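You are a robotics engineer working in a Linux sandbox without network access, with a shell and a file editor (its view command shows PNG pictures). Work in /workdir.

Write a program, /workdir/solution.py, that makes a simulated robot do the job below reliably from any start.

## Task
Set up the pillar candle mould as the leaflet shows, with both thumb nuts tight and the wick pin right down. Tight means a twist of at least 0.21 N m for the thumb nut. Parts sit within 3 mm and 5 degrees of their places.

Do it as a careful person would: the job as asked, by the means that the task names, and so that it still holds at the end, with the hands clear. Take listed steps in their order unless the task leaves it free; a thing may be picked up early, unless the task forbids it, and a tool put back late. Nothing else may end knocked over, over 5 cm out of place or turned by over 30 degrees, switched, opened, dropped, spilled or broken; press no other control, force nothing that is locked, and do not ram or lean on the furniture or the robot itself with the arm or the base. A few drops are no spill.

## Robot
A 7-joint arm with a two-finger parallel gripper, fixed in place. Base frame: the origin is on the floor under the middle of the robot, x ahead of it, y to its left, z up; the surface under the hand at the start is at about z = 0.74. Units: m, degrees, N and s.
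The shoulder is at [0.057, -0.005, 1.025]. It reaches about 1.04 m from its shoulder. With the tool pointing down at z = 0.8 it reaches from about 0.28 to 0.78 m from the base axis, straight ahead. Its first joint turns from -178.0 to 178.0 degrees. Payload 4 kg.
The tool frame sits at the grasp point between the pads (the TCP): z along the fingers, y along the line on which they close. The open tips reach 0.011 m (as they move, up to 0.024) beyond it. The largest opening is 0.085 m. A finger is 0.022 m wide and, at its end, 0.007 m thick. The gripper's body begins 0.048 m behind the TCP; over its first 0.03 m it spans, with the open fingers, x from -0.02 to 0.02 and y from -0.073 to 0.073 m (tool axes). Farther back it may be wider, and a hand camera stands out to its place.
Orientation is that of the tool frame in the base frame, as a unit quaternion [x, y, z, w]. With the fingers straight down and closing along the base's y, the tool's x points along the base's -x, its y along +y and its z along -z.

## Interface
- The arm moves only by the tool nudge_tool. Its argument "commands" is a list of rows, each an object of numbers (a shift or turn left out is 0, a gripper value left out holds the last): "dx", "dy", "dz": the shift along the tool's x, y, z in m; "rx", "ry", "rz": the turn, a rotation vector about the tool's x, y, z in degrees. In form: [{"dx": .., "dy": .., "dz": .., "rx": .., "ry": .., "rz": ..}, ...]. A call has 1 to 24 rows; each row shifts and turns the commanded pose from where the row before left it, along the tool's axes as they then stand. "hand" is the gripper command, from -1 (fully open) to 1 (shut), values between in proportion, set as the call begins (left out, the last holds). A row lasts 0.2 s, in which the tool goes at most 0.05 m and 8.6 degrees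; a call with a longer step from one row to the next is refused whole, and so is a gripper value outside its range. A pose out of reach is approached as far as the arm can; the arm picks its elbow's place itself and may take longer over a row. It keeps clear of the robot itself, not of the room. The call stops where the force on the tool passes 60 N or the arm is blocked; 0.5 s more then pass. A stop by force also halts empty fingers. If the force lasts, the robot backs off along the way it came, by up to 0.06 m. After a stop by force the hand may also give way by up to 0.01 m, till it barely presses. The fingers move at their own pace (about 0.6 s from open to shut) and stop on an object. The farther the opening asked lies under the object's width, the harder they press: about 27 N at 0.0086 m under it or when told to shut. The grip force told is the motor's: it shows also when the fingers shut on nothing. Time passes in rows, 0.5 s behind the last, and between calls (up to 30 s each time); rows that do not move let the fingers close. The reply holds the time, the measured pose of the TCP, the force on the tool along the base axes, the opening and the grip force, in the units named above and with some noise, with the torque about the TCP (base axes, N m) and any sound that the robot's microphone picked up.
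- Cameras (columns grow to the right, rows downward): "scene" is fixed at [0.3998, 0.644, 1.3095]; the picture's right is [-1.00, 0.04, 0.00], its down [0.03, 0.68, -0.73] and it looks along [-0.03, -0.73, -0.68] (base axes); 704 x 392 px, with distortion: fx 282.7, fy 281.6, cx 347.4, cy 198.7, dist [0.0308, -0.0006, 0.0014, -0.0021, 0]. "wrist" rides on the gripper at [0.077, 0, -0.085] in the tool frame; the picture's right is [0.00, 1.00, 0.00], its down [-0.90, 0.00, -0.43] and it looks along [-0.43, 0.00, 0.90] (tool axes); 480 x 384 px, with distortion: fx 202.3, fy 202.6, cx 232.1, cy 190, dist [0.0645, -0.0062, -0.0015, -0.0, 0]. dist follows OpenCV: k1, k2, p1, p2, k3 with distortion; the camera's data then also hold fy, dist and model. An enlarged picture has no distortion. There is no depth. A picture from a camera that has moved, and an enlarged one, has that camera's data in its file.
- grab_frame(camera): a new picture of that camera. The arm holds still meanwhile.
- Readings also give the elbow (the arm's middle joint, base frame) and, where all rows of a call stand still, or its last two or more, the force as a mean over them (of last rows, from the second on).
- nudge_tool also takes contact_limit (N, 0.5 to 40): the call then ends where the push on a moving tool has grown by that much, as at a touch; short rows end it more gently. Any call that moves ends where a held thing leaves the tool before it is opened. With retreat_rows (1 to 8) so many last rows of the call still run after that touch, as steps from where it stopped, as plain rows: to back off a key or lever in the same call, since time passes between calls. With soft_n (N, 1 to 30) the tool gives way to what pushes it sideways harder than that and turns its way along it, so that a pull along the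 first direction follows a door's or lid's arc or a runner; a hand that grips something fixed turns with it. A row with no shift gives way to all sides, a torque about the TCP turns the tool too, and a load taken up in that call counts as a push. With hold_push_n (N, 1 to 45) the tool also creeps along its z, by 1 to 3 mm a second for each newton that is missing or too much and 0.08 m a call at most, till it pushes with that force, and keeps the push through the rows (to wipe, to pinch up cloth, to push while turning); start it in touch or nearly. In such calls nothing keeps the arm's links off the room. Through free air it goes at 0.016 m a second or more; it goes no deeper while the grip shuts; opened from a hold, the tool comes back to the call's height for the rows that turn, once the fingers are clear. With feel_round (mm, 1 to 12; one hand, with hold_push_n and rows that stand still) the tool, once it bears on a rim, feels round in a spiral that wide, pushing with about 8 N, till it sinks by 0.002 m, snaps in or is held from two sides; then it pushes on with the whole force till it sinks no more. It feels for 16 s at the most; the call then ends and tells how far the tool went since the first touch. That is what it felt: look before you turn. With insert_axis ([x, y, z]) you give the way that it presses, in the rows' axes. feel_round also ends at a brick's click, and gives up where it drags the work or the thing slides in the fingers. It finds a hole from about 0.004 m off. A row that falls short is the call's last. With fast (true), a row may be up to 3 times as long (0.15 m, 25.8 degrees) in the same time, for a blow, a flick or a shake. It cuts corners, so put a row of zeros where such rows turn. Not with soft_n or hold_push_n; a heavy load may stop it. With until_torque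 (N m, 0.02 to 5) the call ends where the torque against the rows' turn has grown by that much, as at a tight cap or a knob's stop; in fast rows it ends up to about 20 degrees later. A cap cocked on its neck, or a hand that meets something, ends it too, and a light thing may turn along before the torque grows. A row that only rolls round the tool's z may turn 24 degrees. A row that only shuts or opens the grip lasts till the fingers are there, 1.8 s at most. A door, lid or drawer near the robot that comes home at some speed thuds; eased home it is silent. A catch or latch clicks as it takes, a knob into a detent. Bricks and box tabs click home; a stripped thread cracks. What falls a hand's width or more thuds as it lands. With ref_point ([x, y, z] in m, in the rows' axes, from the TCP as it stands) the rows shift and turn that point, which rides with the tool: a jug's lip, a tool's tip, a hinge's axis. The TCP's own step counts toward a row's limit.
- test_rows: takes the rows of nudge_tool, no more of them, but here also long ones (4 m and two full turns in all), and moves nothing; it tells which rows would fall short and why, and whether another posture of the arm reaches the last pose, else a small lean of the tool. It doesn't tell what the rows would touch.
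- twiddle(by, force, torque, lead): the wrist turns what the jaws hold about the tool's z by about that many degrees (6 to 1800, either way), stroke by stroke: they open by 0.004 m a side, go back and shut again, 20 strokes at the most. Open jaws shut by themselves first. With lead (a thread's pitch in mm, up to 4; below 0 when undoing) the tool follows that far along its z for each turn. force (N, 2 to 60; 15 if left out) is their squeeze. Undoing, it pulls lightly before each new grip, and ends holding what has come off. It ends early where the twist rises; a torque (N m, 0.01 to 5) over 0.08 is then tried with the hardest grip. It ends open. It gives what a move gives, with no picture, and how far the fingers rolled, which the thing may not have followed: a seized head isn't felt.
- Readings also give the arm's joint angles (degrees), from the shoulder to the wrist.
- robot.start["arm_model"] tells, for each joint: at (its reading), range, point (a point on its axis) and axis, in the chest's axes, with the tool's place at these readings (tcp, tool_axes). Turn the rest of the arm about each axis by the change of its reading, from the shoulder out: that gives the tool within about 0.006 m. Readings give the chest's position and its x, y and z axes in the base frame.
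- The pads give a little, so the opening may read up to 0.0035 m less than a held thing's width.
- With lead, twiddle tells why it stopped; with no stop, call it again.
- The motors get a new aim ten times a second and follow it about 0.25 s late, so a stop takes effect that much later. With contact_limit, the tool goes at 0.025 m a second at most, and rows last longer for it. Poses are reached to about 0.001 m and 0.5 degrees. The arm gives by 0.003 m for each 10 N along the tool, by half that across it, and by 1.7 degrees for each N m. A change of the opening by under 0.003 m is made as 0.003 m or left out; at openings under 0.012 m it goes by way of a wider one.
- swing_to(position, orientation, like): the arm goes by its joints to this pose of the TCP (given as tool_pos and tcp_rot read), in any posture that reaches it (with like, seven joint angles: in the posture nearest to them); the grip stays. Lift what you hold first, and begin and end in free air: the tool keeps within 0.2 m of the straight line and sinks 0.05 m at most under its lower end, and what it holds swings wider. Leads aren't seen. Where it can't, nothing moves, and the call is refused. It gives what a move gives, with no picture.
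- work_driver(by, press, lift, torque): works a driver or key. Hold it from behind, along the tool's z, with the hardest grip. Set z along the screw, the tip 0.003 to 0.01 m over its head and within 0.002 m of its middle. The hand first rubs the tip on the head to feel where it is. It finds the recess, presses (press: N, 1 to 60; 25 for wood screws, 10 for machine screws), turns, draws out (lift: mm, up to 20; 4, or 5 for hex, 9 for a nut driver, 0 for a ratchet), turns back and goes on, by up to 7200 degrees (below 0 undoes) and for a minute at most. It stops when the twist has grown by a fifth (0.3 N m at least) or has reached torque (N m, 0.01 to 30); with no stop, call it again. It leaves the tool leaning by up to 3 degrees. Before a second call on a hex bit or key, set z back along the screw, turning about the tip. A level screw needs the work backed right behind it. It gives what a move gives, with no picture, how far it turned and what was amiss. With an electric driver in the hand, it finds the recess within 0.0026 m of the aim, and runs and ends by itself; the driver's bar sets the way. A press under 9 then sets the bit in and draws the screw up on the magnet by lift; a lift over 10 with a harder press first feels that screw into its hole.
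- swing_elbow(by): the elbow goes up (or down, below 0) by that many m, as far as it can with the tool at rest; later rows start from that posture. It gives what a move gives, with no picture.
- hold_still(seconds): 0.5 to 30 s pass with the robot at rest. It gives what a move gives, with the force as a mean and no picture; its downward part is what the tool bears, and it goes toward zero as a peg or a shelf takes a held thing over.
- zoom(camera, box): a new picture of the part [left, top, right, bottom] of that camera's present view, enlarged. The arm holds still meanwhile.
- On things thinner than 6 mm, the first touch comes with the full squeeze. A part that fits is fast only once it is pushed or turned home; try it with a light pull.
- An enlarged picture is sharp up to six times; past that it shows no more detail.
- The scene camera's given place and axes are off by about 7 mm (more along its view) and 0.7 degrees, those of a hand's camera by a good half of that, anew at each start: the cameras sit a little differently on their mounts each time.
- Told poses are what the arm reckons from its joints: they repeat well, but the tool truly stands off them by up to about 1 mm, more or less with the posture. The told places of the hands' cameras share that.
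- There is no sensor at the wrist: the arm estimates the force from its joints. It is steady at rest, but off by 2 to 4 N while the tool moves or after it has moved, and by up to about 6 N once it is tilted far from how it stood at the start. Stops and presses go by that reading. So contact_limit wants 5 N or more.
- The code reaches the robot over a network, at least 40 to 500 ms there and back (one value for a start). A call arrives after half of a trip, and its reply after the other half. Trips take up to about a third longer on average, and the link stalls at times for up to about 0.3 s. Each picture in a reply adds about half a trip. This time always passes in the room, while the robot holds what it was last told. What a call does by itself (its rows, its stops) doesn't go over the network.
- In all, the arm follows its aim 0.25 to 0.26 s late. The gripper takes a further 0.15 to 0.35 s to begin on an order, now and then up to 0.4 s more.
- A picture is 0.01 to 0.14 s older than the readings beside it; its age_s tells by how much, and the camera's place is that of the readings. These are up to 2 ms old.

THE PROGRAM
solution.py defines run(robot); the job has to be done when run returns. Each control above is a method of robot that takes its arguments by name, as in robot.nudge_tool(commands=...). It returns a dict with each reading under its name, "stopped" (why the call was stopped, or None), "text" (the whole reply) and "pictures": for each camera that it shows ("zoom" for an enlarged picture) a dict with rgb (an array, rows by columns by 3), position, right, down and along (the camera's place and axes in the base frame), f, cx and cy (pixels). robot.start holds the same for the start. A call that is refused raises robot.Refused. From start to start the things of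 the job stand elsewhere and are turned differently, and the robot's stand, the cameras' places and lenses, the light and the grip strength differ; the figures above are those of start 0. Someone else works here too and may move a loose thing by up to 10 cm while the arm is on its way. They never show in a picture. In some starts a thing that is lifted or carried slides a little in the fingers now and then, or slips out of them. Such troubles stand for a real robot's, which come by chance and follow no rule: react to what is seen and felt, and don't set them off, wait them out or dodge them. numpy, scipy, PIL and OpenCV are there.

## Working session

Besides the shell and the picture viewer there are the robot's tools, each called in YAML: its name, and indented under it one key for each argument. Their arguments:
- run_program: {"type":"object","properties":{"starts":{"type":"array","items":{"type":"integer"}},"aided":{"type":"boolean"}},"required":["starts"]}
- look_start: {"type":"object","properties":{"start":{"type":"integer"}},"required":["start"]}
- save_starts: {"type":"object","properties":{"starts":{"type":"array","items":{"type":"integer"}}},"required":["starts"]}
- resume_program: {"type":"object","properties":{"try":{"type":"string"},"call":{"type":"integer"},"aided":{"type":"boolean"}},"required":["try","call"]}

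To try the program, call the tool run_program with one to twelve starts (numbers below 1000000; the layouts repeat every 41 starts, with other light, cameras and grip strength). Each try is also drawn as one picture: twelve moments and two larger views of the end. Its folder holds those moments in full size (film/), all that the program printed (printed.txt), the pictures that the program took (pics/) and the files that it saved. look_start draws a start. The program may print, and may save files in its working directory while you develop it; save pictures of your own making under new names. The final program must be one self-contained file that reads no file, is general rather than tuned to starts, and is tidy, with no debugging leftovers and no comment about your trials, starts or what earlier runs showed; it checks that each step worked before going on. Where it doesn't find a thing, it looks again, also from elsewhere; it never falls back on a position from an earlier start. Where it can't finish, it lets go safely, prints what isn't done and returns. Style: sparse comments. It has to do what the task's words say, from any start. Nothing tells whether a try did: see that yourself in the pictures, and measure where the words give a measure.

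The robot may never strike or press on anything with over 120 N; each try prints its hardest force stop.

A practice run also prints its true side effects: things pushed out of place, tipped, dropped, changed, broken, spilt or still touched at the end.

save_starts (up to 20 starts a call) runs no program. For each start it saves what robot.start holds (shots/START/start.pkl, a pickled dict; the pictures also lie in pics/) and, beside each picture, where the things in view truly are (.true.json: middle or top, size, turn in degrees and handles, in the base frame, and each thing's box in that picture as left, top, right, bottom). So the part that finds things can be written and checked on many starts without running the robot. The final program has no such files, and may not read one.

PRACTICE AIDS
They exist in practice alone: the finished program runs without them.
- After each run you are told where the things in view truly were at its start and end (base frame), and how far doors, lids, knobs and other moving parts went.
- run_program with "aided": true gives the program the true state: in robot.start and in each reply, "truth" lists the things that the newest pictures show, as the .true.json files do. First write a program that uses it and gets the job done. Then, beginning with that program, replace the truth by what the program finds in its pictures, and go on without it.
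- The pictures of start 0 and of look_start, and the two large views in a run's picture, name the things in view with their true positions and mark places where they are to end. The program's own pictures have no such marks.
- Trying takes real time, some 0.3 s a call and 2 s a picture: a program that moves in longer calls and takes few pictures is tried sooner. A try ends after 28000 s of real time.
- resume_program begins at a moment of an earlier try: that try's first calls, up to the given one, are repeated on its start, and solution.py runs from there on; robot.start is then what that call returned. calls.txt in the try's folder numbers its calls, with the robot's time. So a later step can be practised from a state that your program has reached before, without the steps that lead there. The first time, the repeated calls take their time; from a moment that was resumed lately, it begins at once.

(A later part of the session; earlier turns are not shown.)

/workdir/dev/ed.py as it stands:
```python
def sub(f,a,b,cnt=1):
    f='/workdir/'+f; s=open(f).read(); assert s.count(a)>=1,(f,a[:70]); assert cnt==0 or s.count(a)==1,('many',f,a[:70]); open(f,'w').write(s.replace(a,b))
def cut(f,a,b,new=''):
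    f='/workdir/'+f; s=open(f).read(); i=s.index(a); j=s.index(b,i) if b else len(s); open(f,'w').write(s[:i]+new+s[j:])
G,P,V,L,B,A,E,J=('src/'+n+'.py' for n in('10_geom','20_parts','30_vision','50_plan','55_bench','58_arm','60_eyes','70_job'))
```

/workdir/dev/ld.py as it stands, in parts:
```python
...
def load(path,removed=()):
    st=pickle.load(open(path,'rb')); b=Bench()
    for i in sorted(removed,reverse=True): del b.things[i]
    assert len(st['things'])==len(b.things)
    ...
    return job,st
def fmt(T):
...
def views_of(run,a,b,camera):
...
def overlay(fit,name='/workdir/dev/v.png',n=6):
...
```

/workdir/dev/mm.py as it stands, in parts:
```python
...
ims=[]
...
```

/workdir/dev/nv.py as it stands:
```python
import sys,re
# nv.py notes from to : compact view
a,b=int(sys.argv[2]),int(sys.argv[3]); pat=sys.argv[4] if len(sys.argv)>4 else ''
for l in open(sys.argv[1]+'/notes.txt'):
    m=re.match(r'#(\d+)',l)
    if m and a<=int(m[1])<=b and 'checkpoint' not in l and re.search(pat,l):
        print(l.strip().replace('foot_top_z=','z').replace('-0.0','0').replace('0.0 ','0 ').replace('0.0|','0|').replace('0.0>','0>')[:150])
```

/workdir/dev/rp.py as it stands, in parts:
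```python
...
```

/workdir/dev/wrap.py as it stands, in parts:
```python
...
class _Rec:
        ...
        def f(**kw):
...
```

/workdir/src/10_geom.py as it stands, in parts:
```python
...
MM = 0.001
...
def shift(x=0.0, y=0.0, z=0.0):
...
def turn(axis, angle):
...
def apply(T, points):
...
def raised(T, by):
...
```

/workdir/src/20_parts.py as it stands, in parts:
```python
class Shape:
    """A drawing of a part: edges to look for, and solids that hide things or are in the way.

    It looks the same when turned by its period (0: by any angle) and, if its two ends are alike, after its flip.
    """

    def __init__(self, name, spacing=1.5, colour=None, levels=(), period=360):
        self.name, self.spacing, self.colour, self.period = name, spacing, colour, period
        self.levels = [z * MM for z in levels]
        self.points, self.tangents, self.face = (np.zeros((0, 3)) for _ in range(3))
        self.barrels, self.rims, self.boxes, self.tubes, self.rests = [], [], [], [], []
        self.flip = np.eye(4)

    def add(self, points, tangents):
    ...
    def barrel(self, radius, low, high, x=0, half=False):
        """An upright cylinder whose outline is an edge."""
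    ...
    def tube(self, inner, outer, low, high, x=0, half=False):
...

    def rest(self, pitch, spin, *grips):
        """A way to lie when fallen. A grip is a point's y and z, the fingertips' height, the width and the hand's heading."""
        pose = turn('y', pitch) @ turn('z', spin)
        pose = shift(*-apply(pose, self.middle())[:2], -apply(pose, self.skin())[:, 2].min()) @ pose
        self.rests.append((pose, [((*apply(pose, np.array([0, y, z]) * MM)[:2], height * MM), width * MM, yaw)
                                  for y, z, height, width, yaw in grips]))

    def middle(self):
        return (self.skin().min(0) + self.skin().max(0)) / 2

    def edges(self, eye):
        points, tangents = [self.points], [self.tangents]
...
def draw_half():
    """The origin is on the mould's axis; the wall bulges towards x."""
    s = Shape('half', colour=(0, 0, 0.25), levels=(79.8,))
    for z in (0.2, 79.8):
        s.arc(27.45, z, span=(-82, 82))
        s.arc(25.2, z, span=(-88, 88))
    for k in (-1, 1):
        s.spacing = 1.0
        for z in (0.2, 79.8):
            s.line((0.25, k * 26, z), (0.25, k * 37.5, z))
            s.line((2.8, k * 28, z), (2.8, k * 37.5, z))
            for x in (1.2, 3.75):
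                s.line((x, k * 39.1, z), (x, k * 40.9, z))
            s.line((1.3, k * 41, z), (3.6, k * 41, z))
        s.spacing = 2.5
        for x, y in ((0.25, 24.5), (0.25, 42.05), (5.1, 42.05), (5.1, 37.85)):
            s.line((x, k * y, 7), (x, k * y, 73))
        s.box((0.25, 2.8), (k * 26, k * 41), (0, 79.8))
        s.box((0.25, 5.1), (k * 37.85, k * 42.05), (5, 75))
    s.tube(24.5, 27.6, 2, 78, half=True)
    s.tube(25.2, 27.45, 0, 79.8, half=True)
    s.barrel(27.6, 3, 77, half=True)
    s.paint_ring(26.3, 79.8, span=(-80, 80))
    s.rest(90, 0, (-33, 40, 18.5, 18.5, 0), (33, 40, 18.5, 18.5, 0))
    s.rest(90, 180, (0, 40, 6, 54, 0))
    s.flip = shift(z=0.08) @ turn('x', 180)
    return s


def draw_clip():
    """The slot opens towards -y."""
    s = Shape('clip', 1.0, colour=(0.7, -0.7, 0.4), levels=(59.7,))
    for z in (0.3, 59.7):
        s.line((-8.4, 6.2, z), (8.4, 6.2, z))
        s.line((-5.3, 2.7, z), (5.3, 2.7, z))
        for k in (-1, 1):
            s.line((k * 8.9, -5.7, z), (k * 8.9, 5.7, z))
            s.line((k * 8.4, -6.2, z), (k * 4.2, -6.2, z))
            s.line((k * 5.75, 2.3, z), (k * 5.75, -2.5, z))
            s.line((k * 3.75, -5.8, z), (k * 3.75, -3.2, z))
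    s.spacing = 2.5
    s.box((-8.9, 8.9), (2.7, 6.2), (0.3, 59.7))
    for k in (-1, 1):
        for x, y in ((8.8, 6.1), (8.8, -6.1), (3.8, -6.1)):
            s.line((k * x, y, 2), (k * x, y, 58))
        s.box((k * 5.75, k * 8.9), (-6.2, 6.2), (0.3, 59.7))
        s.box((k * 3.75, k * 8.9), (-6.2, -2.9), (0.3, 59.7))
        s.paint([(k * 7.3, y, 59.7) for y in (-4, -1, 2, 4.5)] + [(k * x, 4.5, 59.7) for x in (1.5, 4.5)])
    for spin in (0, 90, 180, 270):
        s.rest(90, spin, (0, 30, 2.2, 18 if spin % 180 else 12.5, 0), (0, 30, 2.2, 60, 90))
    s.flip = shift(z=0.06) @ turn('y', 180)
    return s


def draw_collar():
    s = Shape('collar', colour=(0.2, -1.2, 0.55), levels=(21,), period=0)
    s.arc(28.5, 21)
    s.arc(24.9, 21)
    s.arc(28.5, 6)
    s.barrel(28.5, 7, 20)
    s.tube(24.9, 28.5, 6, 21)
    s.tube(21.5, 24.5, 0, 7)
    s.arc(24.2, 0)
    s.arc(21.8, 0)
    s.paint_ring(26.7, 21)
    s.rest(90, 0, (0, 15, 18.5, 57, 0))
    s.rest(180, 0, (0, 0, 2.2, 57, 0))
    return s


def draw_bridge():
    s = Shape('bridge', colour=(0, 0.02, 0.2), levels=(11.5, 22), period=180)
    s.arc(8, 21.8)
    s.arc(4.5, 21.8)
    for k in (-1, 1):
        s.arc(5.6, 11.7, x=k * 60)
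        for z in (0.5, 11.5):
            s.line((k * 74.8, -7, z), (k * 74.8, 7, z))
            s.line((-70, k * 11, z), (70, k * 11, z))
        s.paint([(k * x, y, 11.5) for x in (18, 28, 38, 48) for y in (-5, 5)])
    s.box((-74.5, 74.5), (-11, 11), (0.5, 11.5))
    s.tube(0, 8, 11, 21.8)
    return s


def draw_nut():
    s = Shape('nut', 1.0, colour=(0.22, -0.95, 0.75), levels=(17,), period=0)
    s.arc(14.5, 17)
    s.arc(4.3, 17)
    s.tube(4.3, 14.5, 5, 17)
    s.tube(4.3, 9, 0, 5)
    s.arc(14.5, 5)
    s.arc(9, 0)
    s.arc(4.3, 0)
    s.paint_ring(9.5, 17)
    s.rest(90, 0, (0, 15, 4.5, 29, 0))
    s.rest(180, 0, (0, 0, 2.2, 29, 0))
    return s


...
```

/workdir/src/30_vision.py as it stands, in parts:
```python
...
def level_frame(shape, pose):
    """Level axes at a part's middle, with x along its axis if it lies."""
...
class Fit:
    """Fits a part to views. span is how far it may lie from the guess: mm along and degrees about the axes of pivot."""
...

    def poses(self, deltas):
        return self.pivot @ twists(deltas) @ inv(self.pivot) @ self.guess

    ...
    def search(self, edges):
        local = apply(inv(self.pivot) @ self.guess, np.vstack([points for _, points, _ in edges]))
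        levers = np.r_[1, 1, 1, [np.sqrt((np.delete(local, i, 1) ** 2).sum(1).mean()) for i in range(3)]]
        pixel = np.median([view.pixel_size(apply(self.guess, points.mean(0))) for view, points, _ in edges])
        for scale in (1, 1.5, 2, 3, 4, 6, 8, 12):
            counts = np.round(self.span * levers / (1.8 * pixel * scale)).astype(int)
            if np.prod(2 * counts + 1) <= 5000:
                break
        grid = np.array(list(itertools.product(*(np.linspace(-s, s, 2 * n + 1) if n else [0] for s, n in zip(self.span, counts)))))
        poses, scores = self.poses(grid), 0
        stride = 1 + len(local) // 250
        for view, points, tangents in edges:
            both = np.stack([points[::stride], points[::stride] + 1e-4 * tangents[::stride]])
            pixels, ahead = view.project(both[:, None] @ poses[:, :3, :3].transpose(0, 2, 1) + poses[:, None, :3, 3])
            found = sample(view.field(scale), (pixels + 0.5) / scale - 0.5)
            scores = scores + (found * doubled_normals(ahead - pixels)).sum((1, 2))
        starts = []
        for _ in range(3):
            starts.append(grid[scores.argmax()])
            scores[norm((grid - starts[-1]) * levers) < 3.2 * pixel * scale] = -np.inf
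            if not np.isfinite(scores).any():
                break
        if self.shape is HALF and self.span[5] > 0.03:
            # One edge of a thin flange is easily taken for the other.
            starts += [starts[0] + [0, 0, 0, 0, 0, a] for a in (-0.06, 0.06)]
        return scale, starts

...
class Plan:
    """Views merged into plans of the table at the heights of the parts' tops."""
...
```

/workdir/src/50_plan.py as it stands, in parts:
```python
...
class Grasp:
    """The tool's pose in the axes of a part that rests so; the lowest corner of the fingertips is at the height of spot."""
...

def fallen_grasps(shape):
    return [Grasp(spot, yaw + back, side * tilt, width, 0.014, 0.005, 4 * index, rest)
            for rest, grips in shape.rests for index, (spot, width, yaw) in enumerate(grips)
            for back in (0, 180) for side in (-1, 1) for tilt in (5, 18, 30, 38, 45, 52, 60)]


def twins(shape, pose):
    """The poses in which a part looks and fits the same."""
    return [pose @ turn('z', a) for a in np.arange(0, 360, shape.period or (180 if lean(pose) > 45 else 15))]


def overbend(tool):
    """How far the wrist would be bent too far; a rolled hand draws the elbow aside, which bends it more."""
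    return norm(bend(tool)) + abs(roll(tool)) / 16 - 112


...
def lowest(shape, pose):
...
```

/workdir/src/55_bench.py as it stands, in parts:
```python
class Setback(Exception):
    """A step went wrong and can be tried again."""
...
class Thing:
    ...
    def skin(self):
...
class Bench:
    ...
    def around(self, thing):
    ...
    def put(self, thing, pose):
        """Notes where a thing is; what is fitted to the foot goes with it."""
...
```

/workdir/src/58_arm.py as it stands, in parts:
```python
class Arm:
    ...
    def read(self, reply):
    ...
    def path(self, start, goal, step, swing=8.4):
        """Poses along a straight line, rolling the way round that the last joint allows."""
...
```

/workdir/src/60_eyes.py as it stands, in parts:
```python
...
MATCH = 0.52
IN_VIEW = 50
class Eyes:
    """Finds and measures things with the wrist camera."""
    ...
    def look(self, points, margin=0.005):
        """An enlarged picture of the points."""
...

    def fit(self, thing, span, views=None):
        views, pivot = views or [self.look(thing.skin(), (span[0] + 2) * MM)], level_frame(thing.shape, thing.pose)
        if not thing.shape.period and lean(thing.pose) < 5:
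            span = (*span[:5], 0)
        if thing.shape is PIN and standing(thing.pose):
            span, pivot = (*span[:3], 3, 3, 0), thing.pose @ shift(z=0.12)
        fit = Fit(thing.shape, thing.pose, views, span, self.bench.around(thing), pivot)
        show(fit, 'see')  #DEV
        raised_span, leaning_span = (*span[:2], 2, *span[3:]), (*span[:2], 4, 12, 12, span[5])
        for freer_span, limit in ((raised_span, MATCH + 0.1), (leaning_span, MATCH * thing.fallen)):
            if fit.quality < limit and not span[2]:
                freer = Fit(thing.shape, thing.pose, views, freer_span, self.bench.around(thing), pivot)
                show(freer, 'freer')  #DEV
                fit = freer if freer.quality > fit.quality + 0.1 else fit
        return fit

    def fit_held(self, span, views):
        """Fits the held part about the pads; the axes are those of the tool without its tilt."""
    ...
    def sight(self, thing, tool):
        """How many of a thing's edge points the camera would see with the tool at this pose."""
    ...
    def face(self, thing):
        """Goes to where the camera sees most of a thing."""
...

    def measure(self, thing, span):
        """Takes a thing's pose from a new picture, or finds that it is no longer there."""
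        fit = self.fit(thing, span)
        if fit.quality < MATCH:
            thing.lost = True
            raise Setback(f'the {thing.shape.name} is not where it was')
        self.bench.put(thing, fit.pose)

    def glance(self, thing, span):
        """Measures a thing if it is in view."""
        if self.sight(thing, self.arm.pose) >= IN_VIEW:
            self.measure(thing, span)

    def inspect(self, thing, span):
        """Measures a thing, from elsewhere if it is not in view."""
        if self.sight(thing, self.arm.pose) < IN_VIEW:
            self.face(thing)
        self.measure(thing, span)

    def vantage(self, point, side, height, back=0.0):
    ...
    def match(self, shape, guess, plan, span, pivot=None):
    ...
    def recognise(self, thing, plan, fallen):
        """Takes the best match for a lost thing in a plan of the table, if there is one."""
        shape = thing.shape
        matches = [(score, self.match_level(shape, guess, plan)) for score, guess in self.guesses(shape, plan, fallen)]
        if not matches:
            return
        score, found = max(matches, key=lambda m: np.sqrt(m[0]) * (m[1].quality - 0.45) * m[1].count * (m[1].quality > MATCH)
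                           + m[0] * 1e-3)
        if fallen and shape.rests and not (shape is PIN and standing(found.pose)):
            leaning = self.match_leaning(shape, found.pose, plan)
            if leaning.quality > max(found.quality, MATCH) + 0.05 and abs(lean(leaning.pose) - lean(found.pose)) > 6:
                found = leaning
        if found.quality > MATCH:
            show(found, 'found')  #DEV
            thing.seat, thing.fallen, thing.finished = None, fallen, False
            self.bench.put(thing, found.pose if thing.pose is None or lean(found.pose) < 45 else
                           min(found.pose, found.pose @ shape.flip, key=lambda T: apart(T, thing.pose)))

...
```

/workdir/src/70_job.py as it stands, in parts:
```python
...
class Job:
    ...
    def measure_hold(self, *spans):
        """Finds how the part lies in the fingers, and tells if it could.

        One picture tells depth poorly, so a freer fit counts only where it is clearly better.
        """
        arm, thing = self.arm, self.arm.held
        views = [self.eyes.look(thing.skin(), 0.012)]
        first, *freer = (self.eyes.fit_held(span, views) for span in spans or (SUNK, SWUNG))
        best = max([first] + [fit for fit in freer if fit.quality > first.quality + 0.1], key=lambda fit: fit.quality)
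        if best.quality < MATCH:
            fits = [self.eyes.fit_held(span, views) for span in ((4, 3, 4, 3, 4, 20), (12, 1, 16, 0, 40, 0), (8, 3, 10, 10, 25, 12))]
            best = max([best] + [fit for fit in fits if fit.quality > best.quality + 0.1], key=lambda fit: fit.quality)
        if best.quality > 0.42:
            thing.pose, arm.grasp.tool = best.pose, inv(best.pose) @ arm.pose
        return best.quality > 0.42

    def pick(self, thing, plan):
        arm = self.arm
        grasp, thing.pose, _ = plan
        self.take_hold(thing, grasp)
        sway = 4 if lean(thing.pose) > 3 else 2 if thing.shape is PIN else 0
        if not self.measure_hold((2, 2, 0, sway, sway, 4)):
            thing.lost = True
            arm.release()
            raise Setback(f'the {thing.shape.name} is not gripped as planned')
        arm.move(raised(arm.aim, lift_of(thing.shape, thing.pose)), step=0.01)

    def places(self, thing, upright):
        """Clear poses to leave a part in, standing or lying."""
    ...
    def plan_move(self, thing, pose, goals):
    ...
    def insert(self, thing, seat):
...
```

```bash
cd /workdir && python3 dev/mm.py runs/021_start19 3 -s0.8 o044 o045 o046; cp dev/v.png dev/v1.png;  python3 dev/nv.py runs/021_start8 240 300 | grep -v match | uniq -f1| cut -c1-140 | tail -52
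```

```text
#255 o86 held clip q0.82 n93 d <1.5 0.1 -1.0|0.2 -0.8 0> err[1.0 -0.3 -0.8] tilt=1 z[0.849, 0.909]
#258 in 0 0 7 [0 -0.7 -0.4]mm [-3.5 -0.6 6.6]
#261 o87 see clip q0.74 n106 d <-0.6 -0.9 0|0 0 -0.8> err[-0.5 0.2 0.0] tilt=0 z[0.756, 0.816]
#261 seated clip <-0.6 -0.9 0|0 0 -0.8>
#261 plan clip 10.1
#266 o88 see clip q0.60 n100 d <0.6 -0.2 0|0 0 0.2> err[0.3 0.1 0.0] tilt=0 z[0.74, 0.8]
#266 o89 freer clip q0.60 n100 d <0.7 -0.1 0.4|0 0 0.2> err[0.3 0.2 0.4] tilt=0 z[0.74, 0.8]
#268 o90 see clip q0.59 n110 d <-0.3 0.7 0|0 0 0> err[0 0.8 0.0] tilt=0 z[0.74, 0.8]
#268 o91 freer clip q0.58 n110 d <-0.3 0.7 0.1|0 0 0.1> err[0 0.9 0.1] tilt=0 z[0.74, 0.8]
#270 down [0.2 -0.1 0.1]mm [-1.4 0.8 1.8]
#271 grip 0.0179 [-1.5 0.8 1.7]
#272 o92 held clip q0.47 n87 d <-0.1 -0.4 0|0 0 -0.4> err[0.7 -0.4 0] tilt=0 z[0.74, 0.8]
#272 o93 held clip q0.48 n88 d <-0.5 -0.1 0.6|0.5 0.1 -0.3> err[0.3 -0.3 0.6] tilt=0 z[0.74, 0.8]
#272 o94 held clip q0.46 n67 d <-7.6 0 -8.7|0 -32.8 0> err[-21.0 0 -17.0] tilt=0 z[0.74, 0.8]
#272 o95 held clip q0.38 n82 d <-7.3 0 -7.8|0.5 12.6 0> err[-0.1 -0.3 -7.0] tilt=0 z[0.74, 0.8]
#275 o96 held clip q0.40 n88 d <0 0.1 0.1|0 -0.1 -0.1> err[0.7 0.3 -0.1] tilt=1 z[0.898, 0.959]
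#275 o97 held clip q0.46 n88 d <-6.0 0 -5.0|0 7.7 0> err[-1.5 0.3 -4.6] tilt=1 z[0.898, 0.959]
#275 o98 held clip q0.22 n87 d <-3.5 -1.8 -3.5|1.6 3.6 10.7> err[-0.7 -3.2 -3.4] tilt=1 z[0.898, 0.959]
#275 o99 held clip q0.38 n107 d <-9.8 0.1 -0.1|0 -31.6 0> err[-23.0 0.4 -8.2] tilt=1 z[0.898, 0.959]
#275 o100 held clip q0.39 n91 d <-6.4 1.7 -4.4|-6.3 7.5 -5.3> err[-1.7 5.3 -4.1] tilt=1 z[0.898, 0.959]
#275 plan clip 9.52
#277 o101 held clip q0.49 n88 d <0 0.2 0|0.1 -0.1 0> err[0.4 0.2 -0.2] tilt=1 z[0.775, 0.835]
#277 o102 held clip q0.51 n89 d <-5.2 0 -6.1|-0.1 7.2 0> err[-1.1 0.1 -5.7] tilt=1 z[0.775, 0.835]
#277 o103 held clip q0.46 n88 d <-0.2 0.4 0.4|0.4 0 0.1> err[0.2 0.2 0.1] tilt=1 z[0.775, 0.835]
#277 o104 held clip q0.52 n67 d <-3.8 -0.5 -14.4|0 -32.8 0> err[-17.5 -0.5 -23.0] tilt=1 z[0.775, 0.835]
#277 o105 held clip q0.38 n76 d <-7.3 -0.1 -7.8|-2.6 9.9 -2.2> err[-1.8 1.3 -7.2] tilt=1 z[0.775, 0.835]
#279 stopped stopped in row 6: the force on the tool changed by as much a [-1.0 1.6 1.4]
#279 set down <-0.4 -0.9 0.1|-0.3 0 0> [-1.0 1.6 1.4]
#282 SETBACK the clip does not go into its seat
#282 plan clip 9.52
#285 o106 see clip q0.58 n100 d <-0.3 -1.1 0|0 0 -0.1> err[0.6 0.4 0.0] tilt=0 z[0.74, 0.8]
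#285 o107 freer clip q0.59 n101 d <-0.3 -0.9 0.6|0 0 -0.1> err[0.6 0.5 0.6] tilt=0 z[0.74, 0.8]
#287 o108 see clip q0.57 n111 d <-0.2 0.4 0|0 0 0> err[0.4 0.7 0.0] tilt=0 z[0.74, 0.8]
#287 o109 freer clip q0.56 n111 d <-0.2 0.4 0.1|0 0 0> err[0.4 0.8 0.1] tilt=0 z[0.74, 0.8]
#289 down [-0.6 -0.7 0.7]mm [-1.2 1.5 0.6]
#290 grip 0.0179 [-1.7 1.1 0.2]
#291 o110 held clip q0.55 n86 d <-0.1 0 0|0 0 -0.1> err[0.7 0.4 0] tilt=0 z[0.74, 0.8]
#294 o111 held clip q0.42 n87 d <0 0.1 -0.1|0 0.1 -0.1> err[0.3 0.2 -0.3] tilt=0 z[0.897, 0.957]
#294 o112 held clip q0.46 n88 d <-5.8 0 -5.5|-0.1 7.7 0> err[-1.6 0.1 -5.0] tilt=0 z[0.897, 0.957]
#294 o113 held clip q0.26 n86 d <-3.6 -1.5 -3.8|2.1 3.8 9.2> err[-1.2 -3.4 -3.6] tilt=0 z[0.897, 0.957]
#294 o114 held clip q0.57 n58 d <-7.4 0 -8.4|0 -29.4 0> err[-20.3 0 -15.9] tilt=0 z[0.897, 0.957]
#294 o115 held clip q0.45 n90 d <-6.3 0.4 -4.6|0.4 8.0 0> err[-2.1 0.3 -4.1] tilt=0 z[0.897, 0.957]
#295 o116 see foot q0.76 n325 d <0.7 -0.4 0|0 0 0.4> err[0.1 -0.3 0.0] tilt=0 z[0.74, 0.88]
#296 o117 see half q0.48 n119 d <0 -0.5 0|0 0 0.1> err[-0.3 -0.4 0.0] tilt=0 z[0.76, 0.84]
#296 o118 freer half q0.48 n120 d <0 -0.5 -0.1|0 0 0.1> err[-0.3 -0.3 -0.1] tilt=0 z[0.76, 0.84]
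#296 o119 see half q0.42 n120 d <0.6 0.5 0|0 0 0.1> err[0.2 0.2 0.0] tilt=0 z[0.76, 0.84]
#296 o120 freer half q0.42 n118 d <0.6 0.5 -0.1|0 0 0.1> err[0.2 0.2 -0.1] tilt=0 z[0.76, 0.84]
#296 plan clip 9.58
#298 o121 held clip q0.44 n74 d <0 0 0.6|0 0.4 0.1> err[-25.0 -0.4 -3.1] tilt=29 z[0.772, 0.83]
#298 o122 held clip q0.42 n63 d <3.3 0 4.6|0 26.0 0> err[-9.1 -0.4 6.0] tilt=29 z[0.772, 0.83]
#298 o123 held clip q0.27 n59 d <2.7 0 0.1|0 -0.2 0> err[-22.5 -0.4 -3.8] tilt=29 z[0.772, 0.83]
#298 o124 held clip q0.65 n51 d <-17.1 -0.4 5.2|180 -86.4 -180> err[-48.2 -0.8 -43.0] tilt=29 z[0.772, 0.83]
```

View /workdir/dev/v1.png

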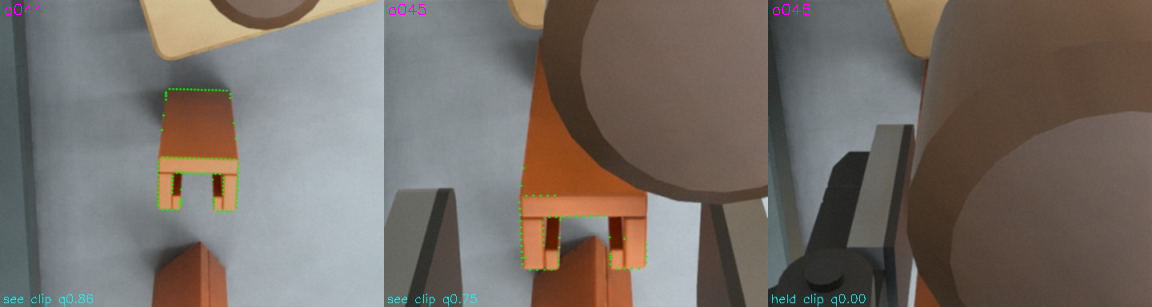

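```bash
cd /workdir && python3 dev/mm.py runs/021_start8 3 o090 o092 o111 o114 o117 o119
```

```text
(no output)
```

View /workdir/dev/v.png

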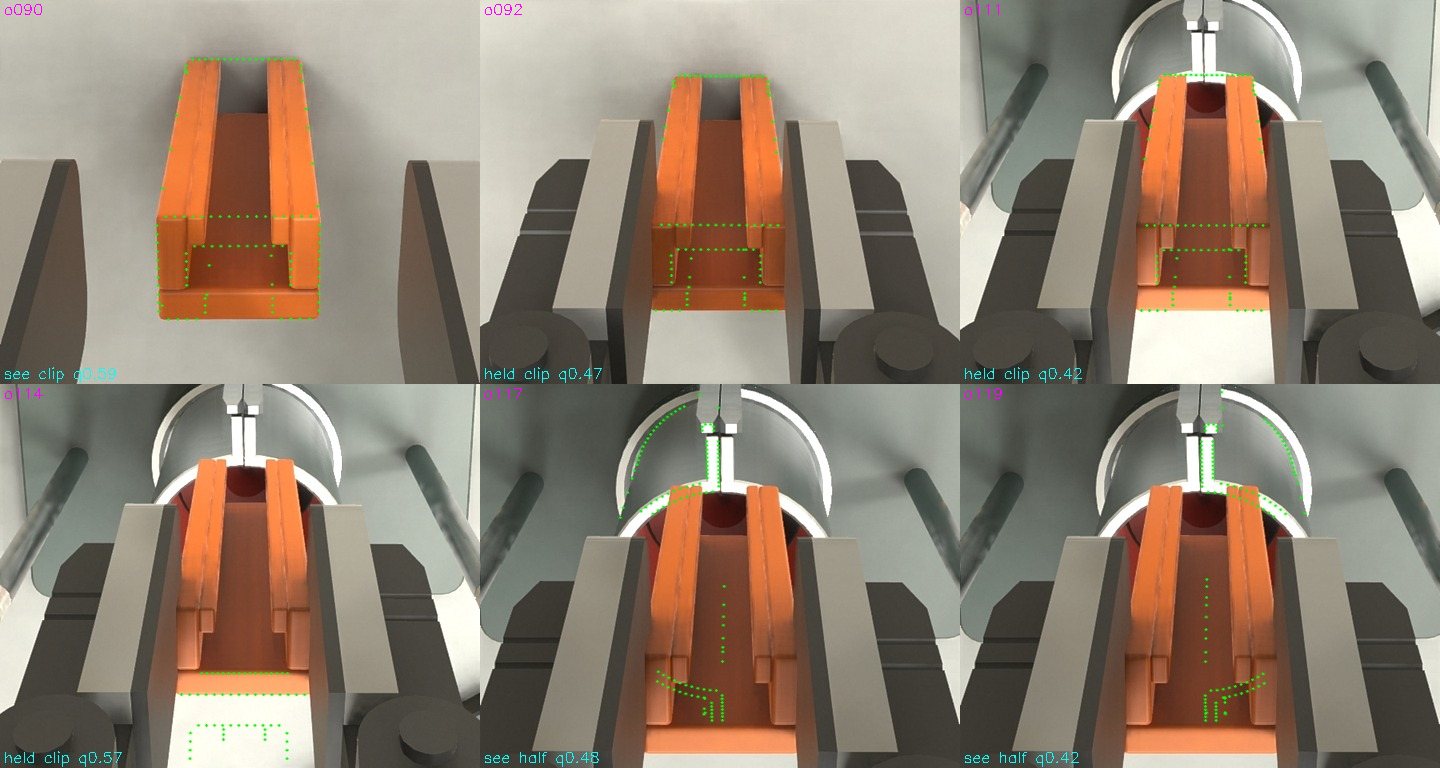

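```bash
cd /workdir && python3 dev/nv.py runs/021_start8 0 262 'found clip|match clip|INJ|set down' | cut -c1-120 | grep -B4 -A1 'found\|INJ' | tail -32; for r in 16 18; do python3 dev/nv.py runs/021_start$r 280 420 'INJ|match bridge|see bridge' | cut -c1-130 | tail -9; done; python3 - <<'EOF'
import pickle
for r in (16,18):
    log=pickle.load(open(f'/workdir/runs/021_start{r}/log.pkl','rb')); print(r,len(log))
    for i in range(len(log)-1,0,-1):
        t=[t for t in (log[i][2].get('truth') or []) if t['name']=='mould bridge']
        if t: print(i,t); break
EOF
```

```text
#25 match clip 0.838 235 <574.2 -13.2 740|0 0 -100>
#25 match clip 0.768 325 <596.8 26.3 740|0 0 -120>
#25 match clip 0.239 195 <869.0 -0.7 740|0 0 -176.7>
#25 o8 found clip q0.84 n235 d <-1.8 -0.9 0|0 0 -6.6> err[1.2 0.3 0.0] tilt=0 z[0.74, 0.8]
#25 match clip 0.768 325 <596.8 26.3 740|0 0 -120>
#25 match clip 0.239 195 <869.0 -0.7 740|0 0 -176.7>
#25 o9 found clip q0.77 n325 d <-1.7 -2.7 0|0 0 -10> err[0.7 0.1 0.0] tilt=0 z[0.74, 0.8]
#42 set down <0.4 -0.7 -0.1|-0.1 -0.2 0.1> [-0.8 1.1 1.4]
#162 INJECTED clip <596.1 27.5 897.7|0.1 0.1 -121.5>
#173 match clip 0.803 482 <644.2 102.1 748.6|110.7 90 0>
--
#173 match clip 0.816 515 <644.1 102.0 748.7|36.9 87.9 -73.9>
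#173 match clip 0.813 477 <644.4 101.9 748.7|69.1 85.6 -41.6>
#173 match clip 0.832 455 <644.4 102.2 748.1|107.7 86.6 -2.9>
#173 match clip 0.846 430 <644.7 102.2 747.7|108.2 85.2 -2.5>
#173 o60 found clip q0.80 n482 d <-0.3 -0.1 -0.3|0 0 -0.7> err[0.1 -0.5 -0.4] tilt=90 z[0.74, 0.758]
#188 set down <0.1 0.2 0|0.1 -0.1 0> [-0.4 1.1 0.9]
#208 set down <0 -0.2 0.4|0 0 -0.2> [-0.1 -1.0 0.4]
#224 INJECTED clip <581.6 11.2 897.8|-0.3 0.2 -79.0>
#238 match clip 0.394 466 <550.6 -85.7 740|0 0 150>
--
#238 match clip 0.769 610 <580 -6.0 739.6|0.3 -8.5 -86.4>
#238 match clip 0.773 616 <580 -6.1 739.6|0.3 -8.6 -86.4>
#238 match clip 0.843 602 <579.4 2.6 738.4|0.2 -0.1 -86.9>
#238 match clip 0.847 600 <579.4 2.6 738.3|0.2 -0.1 -86.9>
#238 o76 found clip q0.82 n601 d <-1.6 0.4 0|0 0 -9.7> err[0.3 0.2 0] tilt=0 z[0.74, 0.8]
#317 match bridge 0.446 507 <780.2 452.3 740|0 0 90.1>
#317 match bridge 0.362 624 <883.4 -6.9 740|0 0 83.8>
#317 match bridge 0.387 390 <821.3 -415.8 740|0 0 90>
#317 match bridge 0.43 383 <738.8 -421.2 740|0 0 90>
#317 match bridge 0.457 1011 <512.7 87.6 755.4|0 0 77.7>
#338 match bridge 0.485 400 <297.9 552.1 740|0 0 -0.1>
#338 match bridge 0.467 471 <341.3 552.0 740|0 0 -0.1>
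#338 match bridge 0.495 390 <317.1 552.1 740|0 0 0>
#338 match bridge 0.469 472 <704.7 454.0 740|0 0 90.2>
#365 match bridge 0.41 1686 <531.2 172.0 755.4|0 0 99.5>
#386 match bridge 0.305 687 <819.9 -417.2 740|0 0 90.1>
#386 match bridge 0.327 693 <819.9 -400.2 740|0 0 90.1>
#386 match bridge 0.318 683 <819.8 -380.3 740|0 0 90.1>
#386 match bridge 0.427 697 <739.9 -393.1 740|0 0 89.4>
#407 match bridge 0.427 605 <737.6 -419.3 740|0 0 90.3>
#407 match bridge 0.432 702 <737.3 -382.2 740|0 0 89.9>
#407 match bridge 0.495 379 <819.3 -384.1 740|0 0 89.9>
#407 match bridge 0.507 315 <819.3 -412.3 740|0 0 90>
16 340
339 [{'name': 'mould bridge', 'centre': [0.519, 0.086, 0.767], 'size': [0.15, 0.022, 0.022], 'yaw': -102.0, 'tilt': 90, 'foot_top_z': [0.756, 0.778]}]
18 409
408 [{'name': 'mould bridge', 'centre': [0.505, 0.21, 0.751], 'size': [0.15, 0.022, 0.022], 'yaw': -81.0, 'tilt': 90, 'foot_top_z': [0.74, 0.762]}]
```

```bash
cd /workdir && python3 - <<'EOF'
import sys; sys.path.insert(0,'dev')
from ed import *
cut(P,'    def rest(self, pitch','    def middle(self)','''    def rest(self, pitch, spin, *grips):
        """A way to lie when fallen.

        A grip is a point's y and z, the fingertips' height, the width, the hand's heading and its tilts if not all will do.
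        """
        pose = turn('y', pitch) @ turn('z', spin)
        pose = shift(*-apply(pose, self.middle())[:2], -apply(pose, self.skin())[:, 2].min()) @ pose
        self.rests.append((pose, [((*apply(pose, np.array([0, y, z]) * MM)[:2], height * MM), width * MM, yaw, tilts)
                                  for y, z, height, width, yaw, *tilts in grips]))

''')
sub(P,"        self.flip = np.eye(4)","        self.flip, self.doubles = np.eye(4), []")
sub(P,"if its two ends are alike, after its flip.\n","if its two ends are alike, after its flip.\n    Its doubles are turns after which it looks similar from afar.\n")
sub(P,"    s.flip = shift(z=0.08) @ turn('x', 180)","    s.flip, s.doubles = shift(z=0.08) @ turn('x', 180), [turn('z', 180)]")
sub(P,"    s.flip = shift(z=0.06) @ turn('y', 180)","    s.flip, s.doubles = shift(z=0.06) @ turn('y', 180), [turn('z', a) for a in (90, 180, 270)]")
sub(P,"    s.rest(180, 0, (0, 0, 2.2, 57, 0))\n","    s.rest(180, 0, (0, 0, 2.2, 57, 0))\n    s.doubles = [turn('x', 180)]\n")
sub(P,"    s.rest(180, 0, (0, 0, 2.2, 29, 0))\n","    s.rest(180, 0, (0, 0, 2.2, 29, 0))\n    s.doubles = [turn('x', 180)]\n")
sub(P,"""    s.tube(0, 8, 11, 21.8)
""","""    s.tube(0, 8, 11, 21.8)
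    s.barrel(8, 13, 21)
    s.rest(90, 90, (0, 25.2, 1.8, 16, 0, -30), (0, 11, 5, 21.5, 90, -18, -5, 5, 18))
    s.rest(90, 0, (0, 13.7, 63, 22, 0, -52, -45, -38))
    s.rest(180, 0, (0, 0, 10, 22, 0))
""")
cut(L,'def fallen_grasps','def twins','''def fallen_grasps(shape):
    usual = [side * tilt for side in (-1, 1) for tilt in (5, 18, 30, 38, 45, 52, 60)]
    return [Grasp(spot, yaw + 90 - 90 * side, side * tilt, width, 0.014, 0.005, 4 * index, rest)
            for rest, grips in shape.rests for index, (spot, width, yaw, tilts) in enumerate(grips)
            for side in (-1, 1) for tilt in tilts or usual]


''')
sub(V,"for scale in (1, 1.5, 2, 3, 4, 6, 8, 12):","for scale in (1, 1.5, 2, 3, 4, 6, 8, 12, 20, 32, 48):")
sub(E,"""    def fit(self, thing, span, views=None):
        views, pivot = views or [self.look(thing.skin(), (span[0] + 2) * MM)], level_frame(thing.shape, thing.pose)
""","""    def fit(self, thing, span, views):
        pivot = level_frame(thing.shape, thing.pose)
""")
cut(E,"    def measure(self, thing, span):","    def glance",'''    def double(self, thing, rotation):
        """A copy of a loose thing, turned about its middle and resting at the same height."""
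        shape, double = thing.shape, copy.copy(thing)
        pose = thing.pose @ shift(*shape.middle()) @ rotation @ shift(*-shape.middle())
        double.pose = raised(pose, lowest(shape, thing.pose) - lowest(shape, pose))
        return double

    def measure(self, thing, span):
        """Takes a thing's pose from a new picture, or finds that it is no longer there or lies another way round."""
        shape, views = thing.shape, [self.look(thing.skin(), (span[0] + 2) * MM)]
        fit = self.fit(thing, span, views)
        if thing.seat is None and fit.quality < 0.8 and shape.doubles:
            others = self.bench.around(thing)
            rival = max((Fit(shape, T, views, span, others, level_frame(shape, T)) for T in doubles(shape, thing.pose)),
                        key=lambda f: f.rated(fit))
            show(rival, 'rival')  #DEV
            if rival.rated(fit) > max(fit.quality, MATCH) + 0.08:
                self.bench.put(thing, rival.pose)
                raise Setback(f'the {shape.name} lies another way round')
        if fit.quality < MATCH:
            thing.lost = True
            raise Setback(f'the {shape.name} is not where it was')
        self.bench.put(thing, fit.pose)

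''')
cut(E,"    def double(self","    def measure(self")
sub(L,'def overbend','''def doubles(shape, pose):
    """The poses, at the same place and height, that can be taken for this one from afar."""
    poses = [pose @ shift(*shape.middle()) @ R @ shift(*-shape.middle()) for R in shape.doubles]
    return [raised(T, lowest(shape, pose) - lowest(shape, T)) for T in poses]


def overbend''')
sub(V,"    def poses(self, deltas):",'''    def rated(self, rival):
        """The quality, cut down if the fit has fewer edges to show for it than its rival."""
        return self.quality * min(1.0, self.count / (0.9 * rival.count + 1))

    def poses(self, deltas):''')
sub(E,"""            self.face(thing)
        fit = self.fit(thing, (6, 6, 0, 0, 0, 6), views)""","""            self.face(thing)
            views = [self.look(thing.skin(), 0.008)]
        fit = self.fit(thing, (6, 6, 0, 0, 0, 6), views)""")
sub(E,"        if found.quality > MATCH:\n","        if found.quality > MATCH + 0.06 * fallen:\n")
cut(J,"        best = max([first] + [fit","        if best.quality > 0.42:",'''        best = max([first] + [fit for fit in freer if fit.rated(first) > first.quality + 0.1], key=lambda fit: fit.rated(first))
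        if best.quality < MATCH:
            fits = [self.eyes.fit_held(span, views) for span in ((4, 3, 4, 3, 4, 20), (12, 1, 16, 0, 40, 0), (8, 3, 10, 10, 25, 12))]
            best = max([best] + [fit for fit in fits if fit.rated(first) > best.quality + 0.1], key=lambda fit: fit.rated(first))
''')
sub(J,"        if not self.measure_hold((2, 2, 0, sway, sway, 4)):","        if self.eyes.sight(thing, arm.pose) >= IN_VIEW and not self.measure_hold((2, 2, 0, sway, sway, 4)):")
EOF
grep -n "self.fit(\|eyes.fit(" src/*.py; cat > dev/t_x.py <<'EOF'
exec(open('/workdir/dev/ld.py').read())
def note(*a):
    if a[0]!='match' or a[2]>0.5: print('  ',*[fmt(v) if isinstance(v,np.ndarray) else round(v,2) if isinstance(v,float) else v for v in a])
rows=[]
for run in ('runs/021_start16','runs/021_start18'):
    n=[int(re.match(r'#(\d+)',l)[1]) for l in open(run+'/notes.txt') if 'INJECTED bridge' in l][0]
    job,st=load(f'{run}/state{n:03d}.pkl'); e=Eyes.__new__(Eyes); e.bench=job.bench
    views=views_of(run,n+3,n+11,st['camera']); t=next(t for t in job.bench.things if t.lost); p=t.skin().mean(0)
    def show(fit,tag): rows.append(overlay(fit)); print('FOUND',fit.quality,fmt(fit.pose),apply(fit.pose,fit.shape.middle()))
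    t0=time.time(); e.recognise(t,Plan(views,p[:2]-0.22,p[:2]+0.22),True); print(time.time()-t0)
    for up in (True,False):
        t0=time.time(); p=job.plan_move(t,t.pose,job.places(t,up)); print(up,p and (fmt(p[1]@p[0].tool),fmt(p[2])),time.time()-t0)
cv2.imwrite('dev/v.png',np.vstack(rows))
EOF
sed -i '1s/^import sys/import re,sys/' dev/ld.py; python3 dev/t_x.py 2>&1 | grep -v Warn
```

```text
src/60_eyes.py:74:        fit = self.fit(thing, span, views)
src/60_eyes.py:218:        fit = self.fit(thing, (6, 6, 0, 0, 0, 6), views)
src/70_job.py:228:                fit = self.eyes.fit(guide, (1.5, 1.5, 0, 0, 0, 2), views)
   match bridge 0.57 1317 <512.8 104.1 766.5|90.0 0.0 -101.8>
   match bridge 0.61 1203 <504.1 120.9 766.6|90.0 0.0 78.2>
   match bridge 0.66 1159 <508.6 88.0 777.2|-180.0 0.0 -101.4>
   match bridge 0.6 1126 <512.6 107.6 777.2|-180.0 0.0 -101.5>
   match bridge 0.57 1091 <516.5 126.4 777.2|-180.0 0.0 -102.5>
   match bridge 0.64 1165 <508.2 87.9 780.1|-176.7 3.7 -101.3>
   match bridge 0.63 1156 <508.2 87.8 781.5|-177.9 4.2 -101.2>
   match bridge 0.59 1196 <511.6 87.8 778.6|147.3 -2.0 -101.8>
   match bridge 0.58 1022 <508.4 87.6 780.4|-177.0 0.5 -101.9>
   match bridge 0.66 1159 <508.6 87.9 776.8|-179.4 0.6 -101.3>
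   match bridge 0.66 1159 <508.5 88.0 776.8|-179.5 0.3 -101.4>
FOUND 0.6605470391379913 <508.6 88.0 777.2|-180.0 0.0 -101.4> [0.50856341 0.08800129 0.76605   ]
30.876593351364136
   plan bridge inf
True None 0.5647897720336914
   plan bridge 5.63
False ('<505.8 74.3 790.7|180.0 -45.0 78.6>', '<510.8 -61.3 814.5|30.0 -90.0 0.0>') 0.7707233428955078
   match bridge 0.78 1634 <513.7 211.2 750.8|90.0 0.0 -81.0>
   match bridge 0.67 1454 <499.7 222.7 750.9|90.0 0.0 99.0>
   match bridge 0.56 1167 <525.9 210.7 761.8|180.0 0.0 -80.8>
   match bridge 0.51 1240 <531.4 176.4 761.8|180.0 0.0 -80.8>
   match bridge 0.55 1489 <508.6 212.8 762.3|124.3 2.0 -80.8>
   match bridge 0.72 1601 <512.4 219.3 755.3|88.7 0.8 -80.9>
   match bridge 0.76 1639 <513.6 211.3 755.8|87.9 -1.5 -80.8>
   match bridge 0.76 1619 <512.9 215.9 755.1|87.8 -1.6 -80.7>
FOUND 0.776122657363877 <513.7 211.2 750.8|90.0 0.0 -81.0> [0.50265975 0.20941791 0.75077383]
36.68024921417236
   plan bridge inf
True None 0.1793365478515625
   plan bridge 3.75
False ('<478.9 205.6 768.9|180.0 -30.0 9.0>', '<530.4 -38.1 751.0|90.0 0.0 -150.0>') 0.04961657524108887
```

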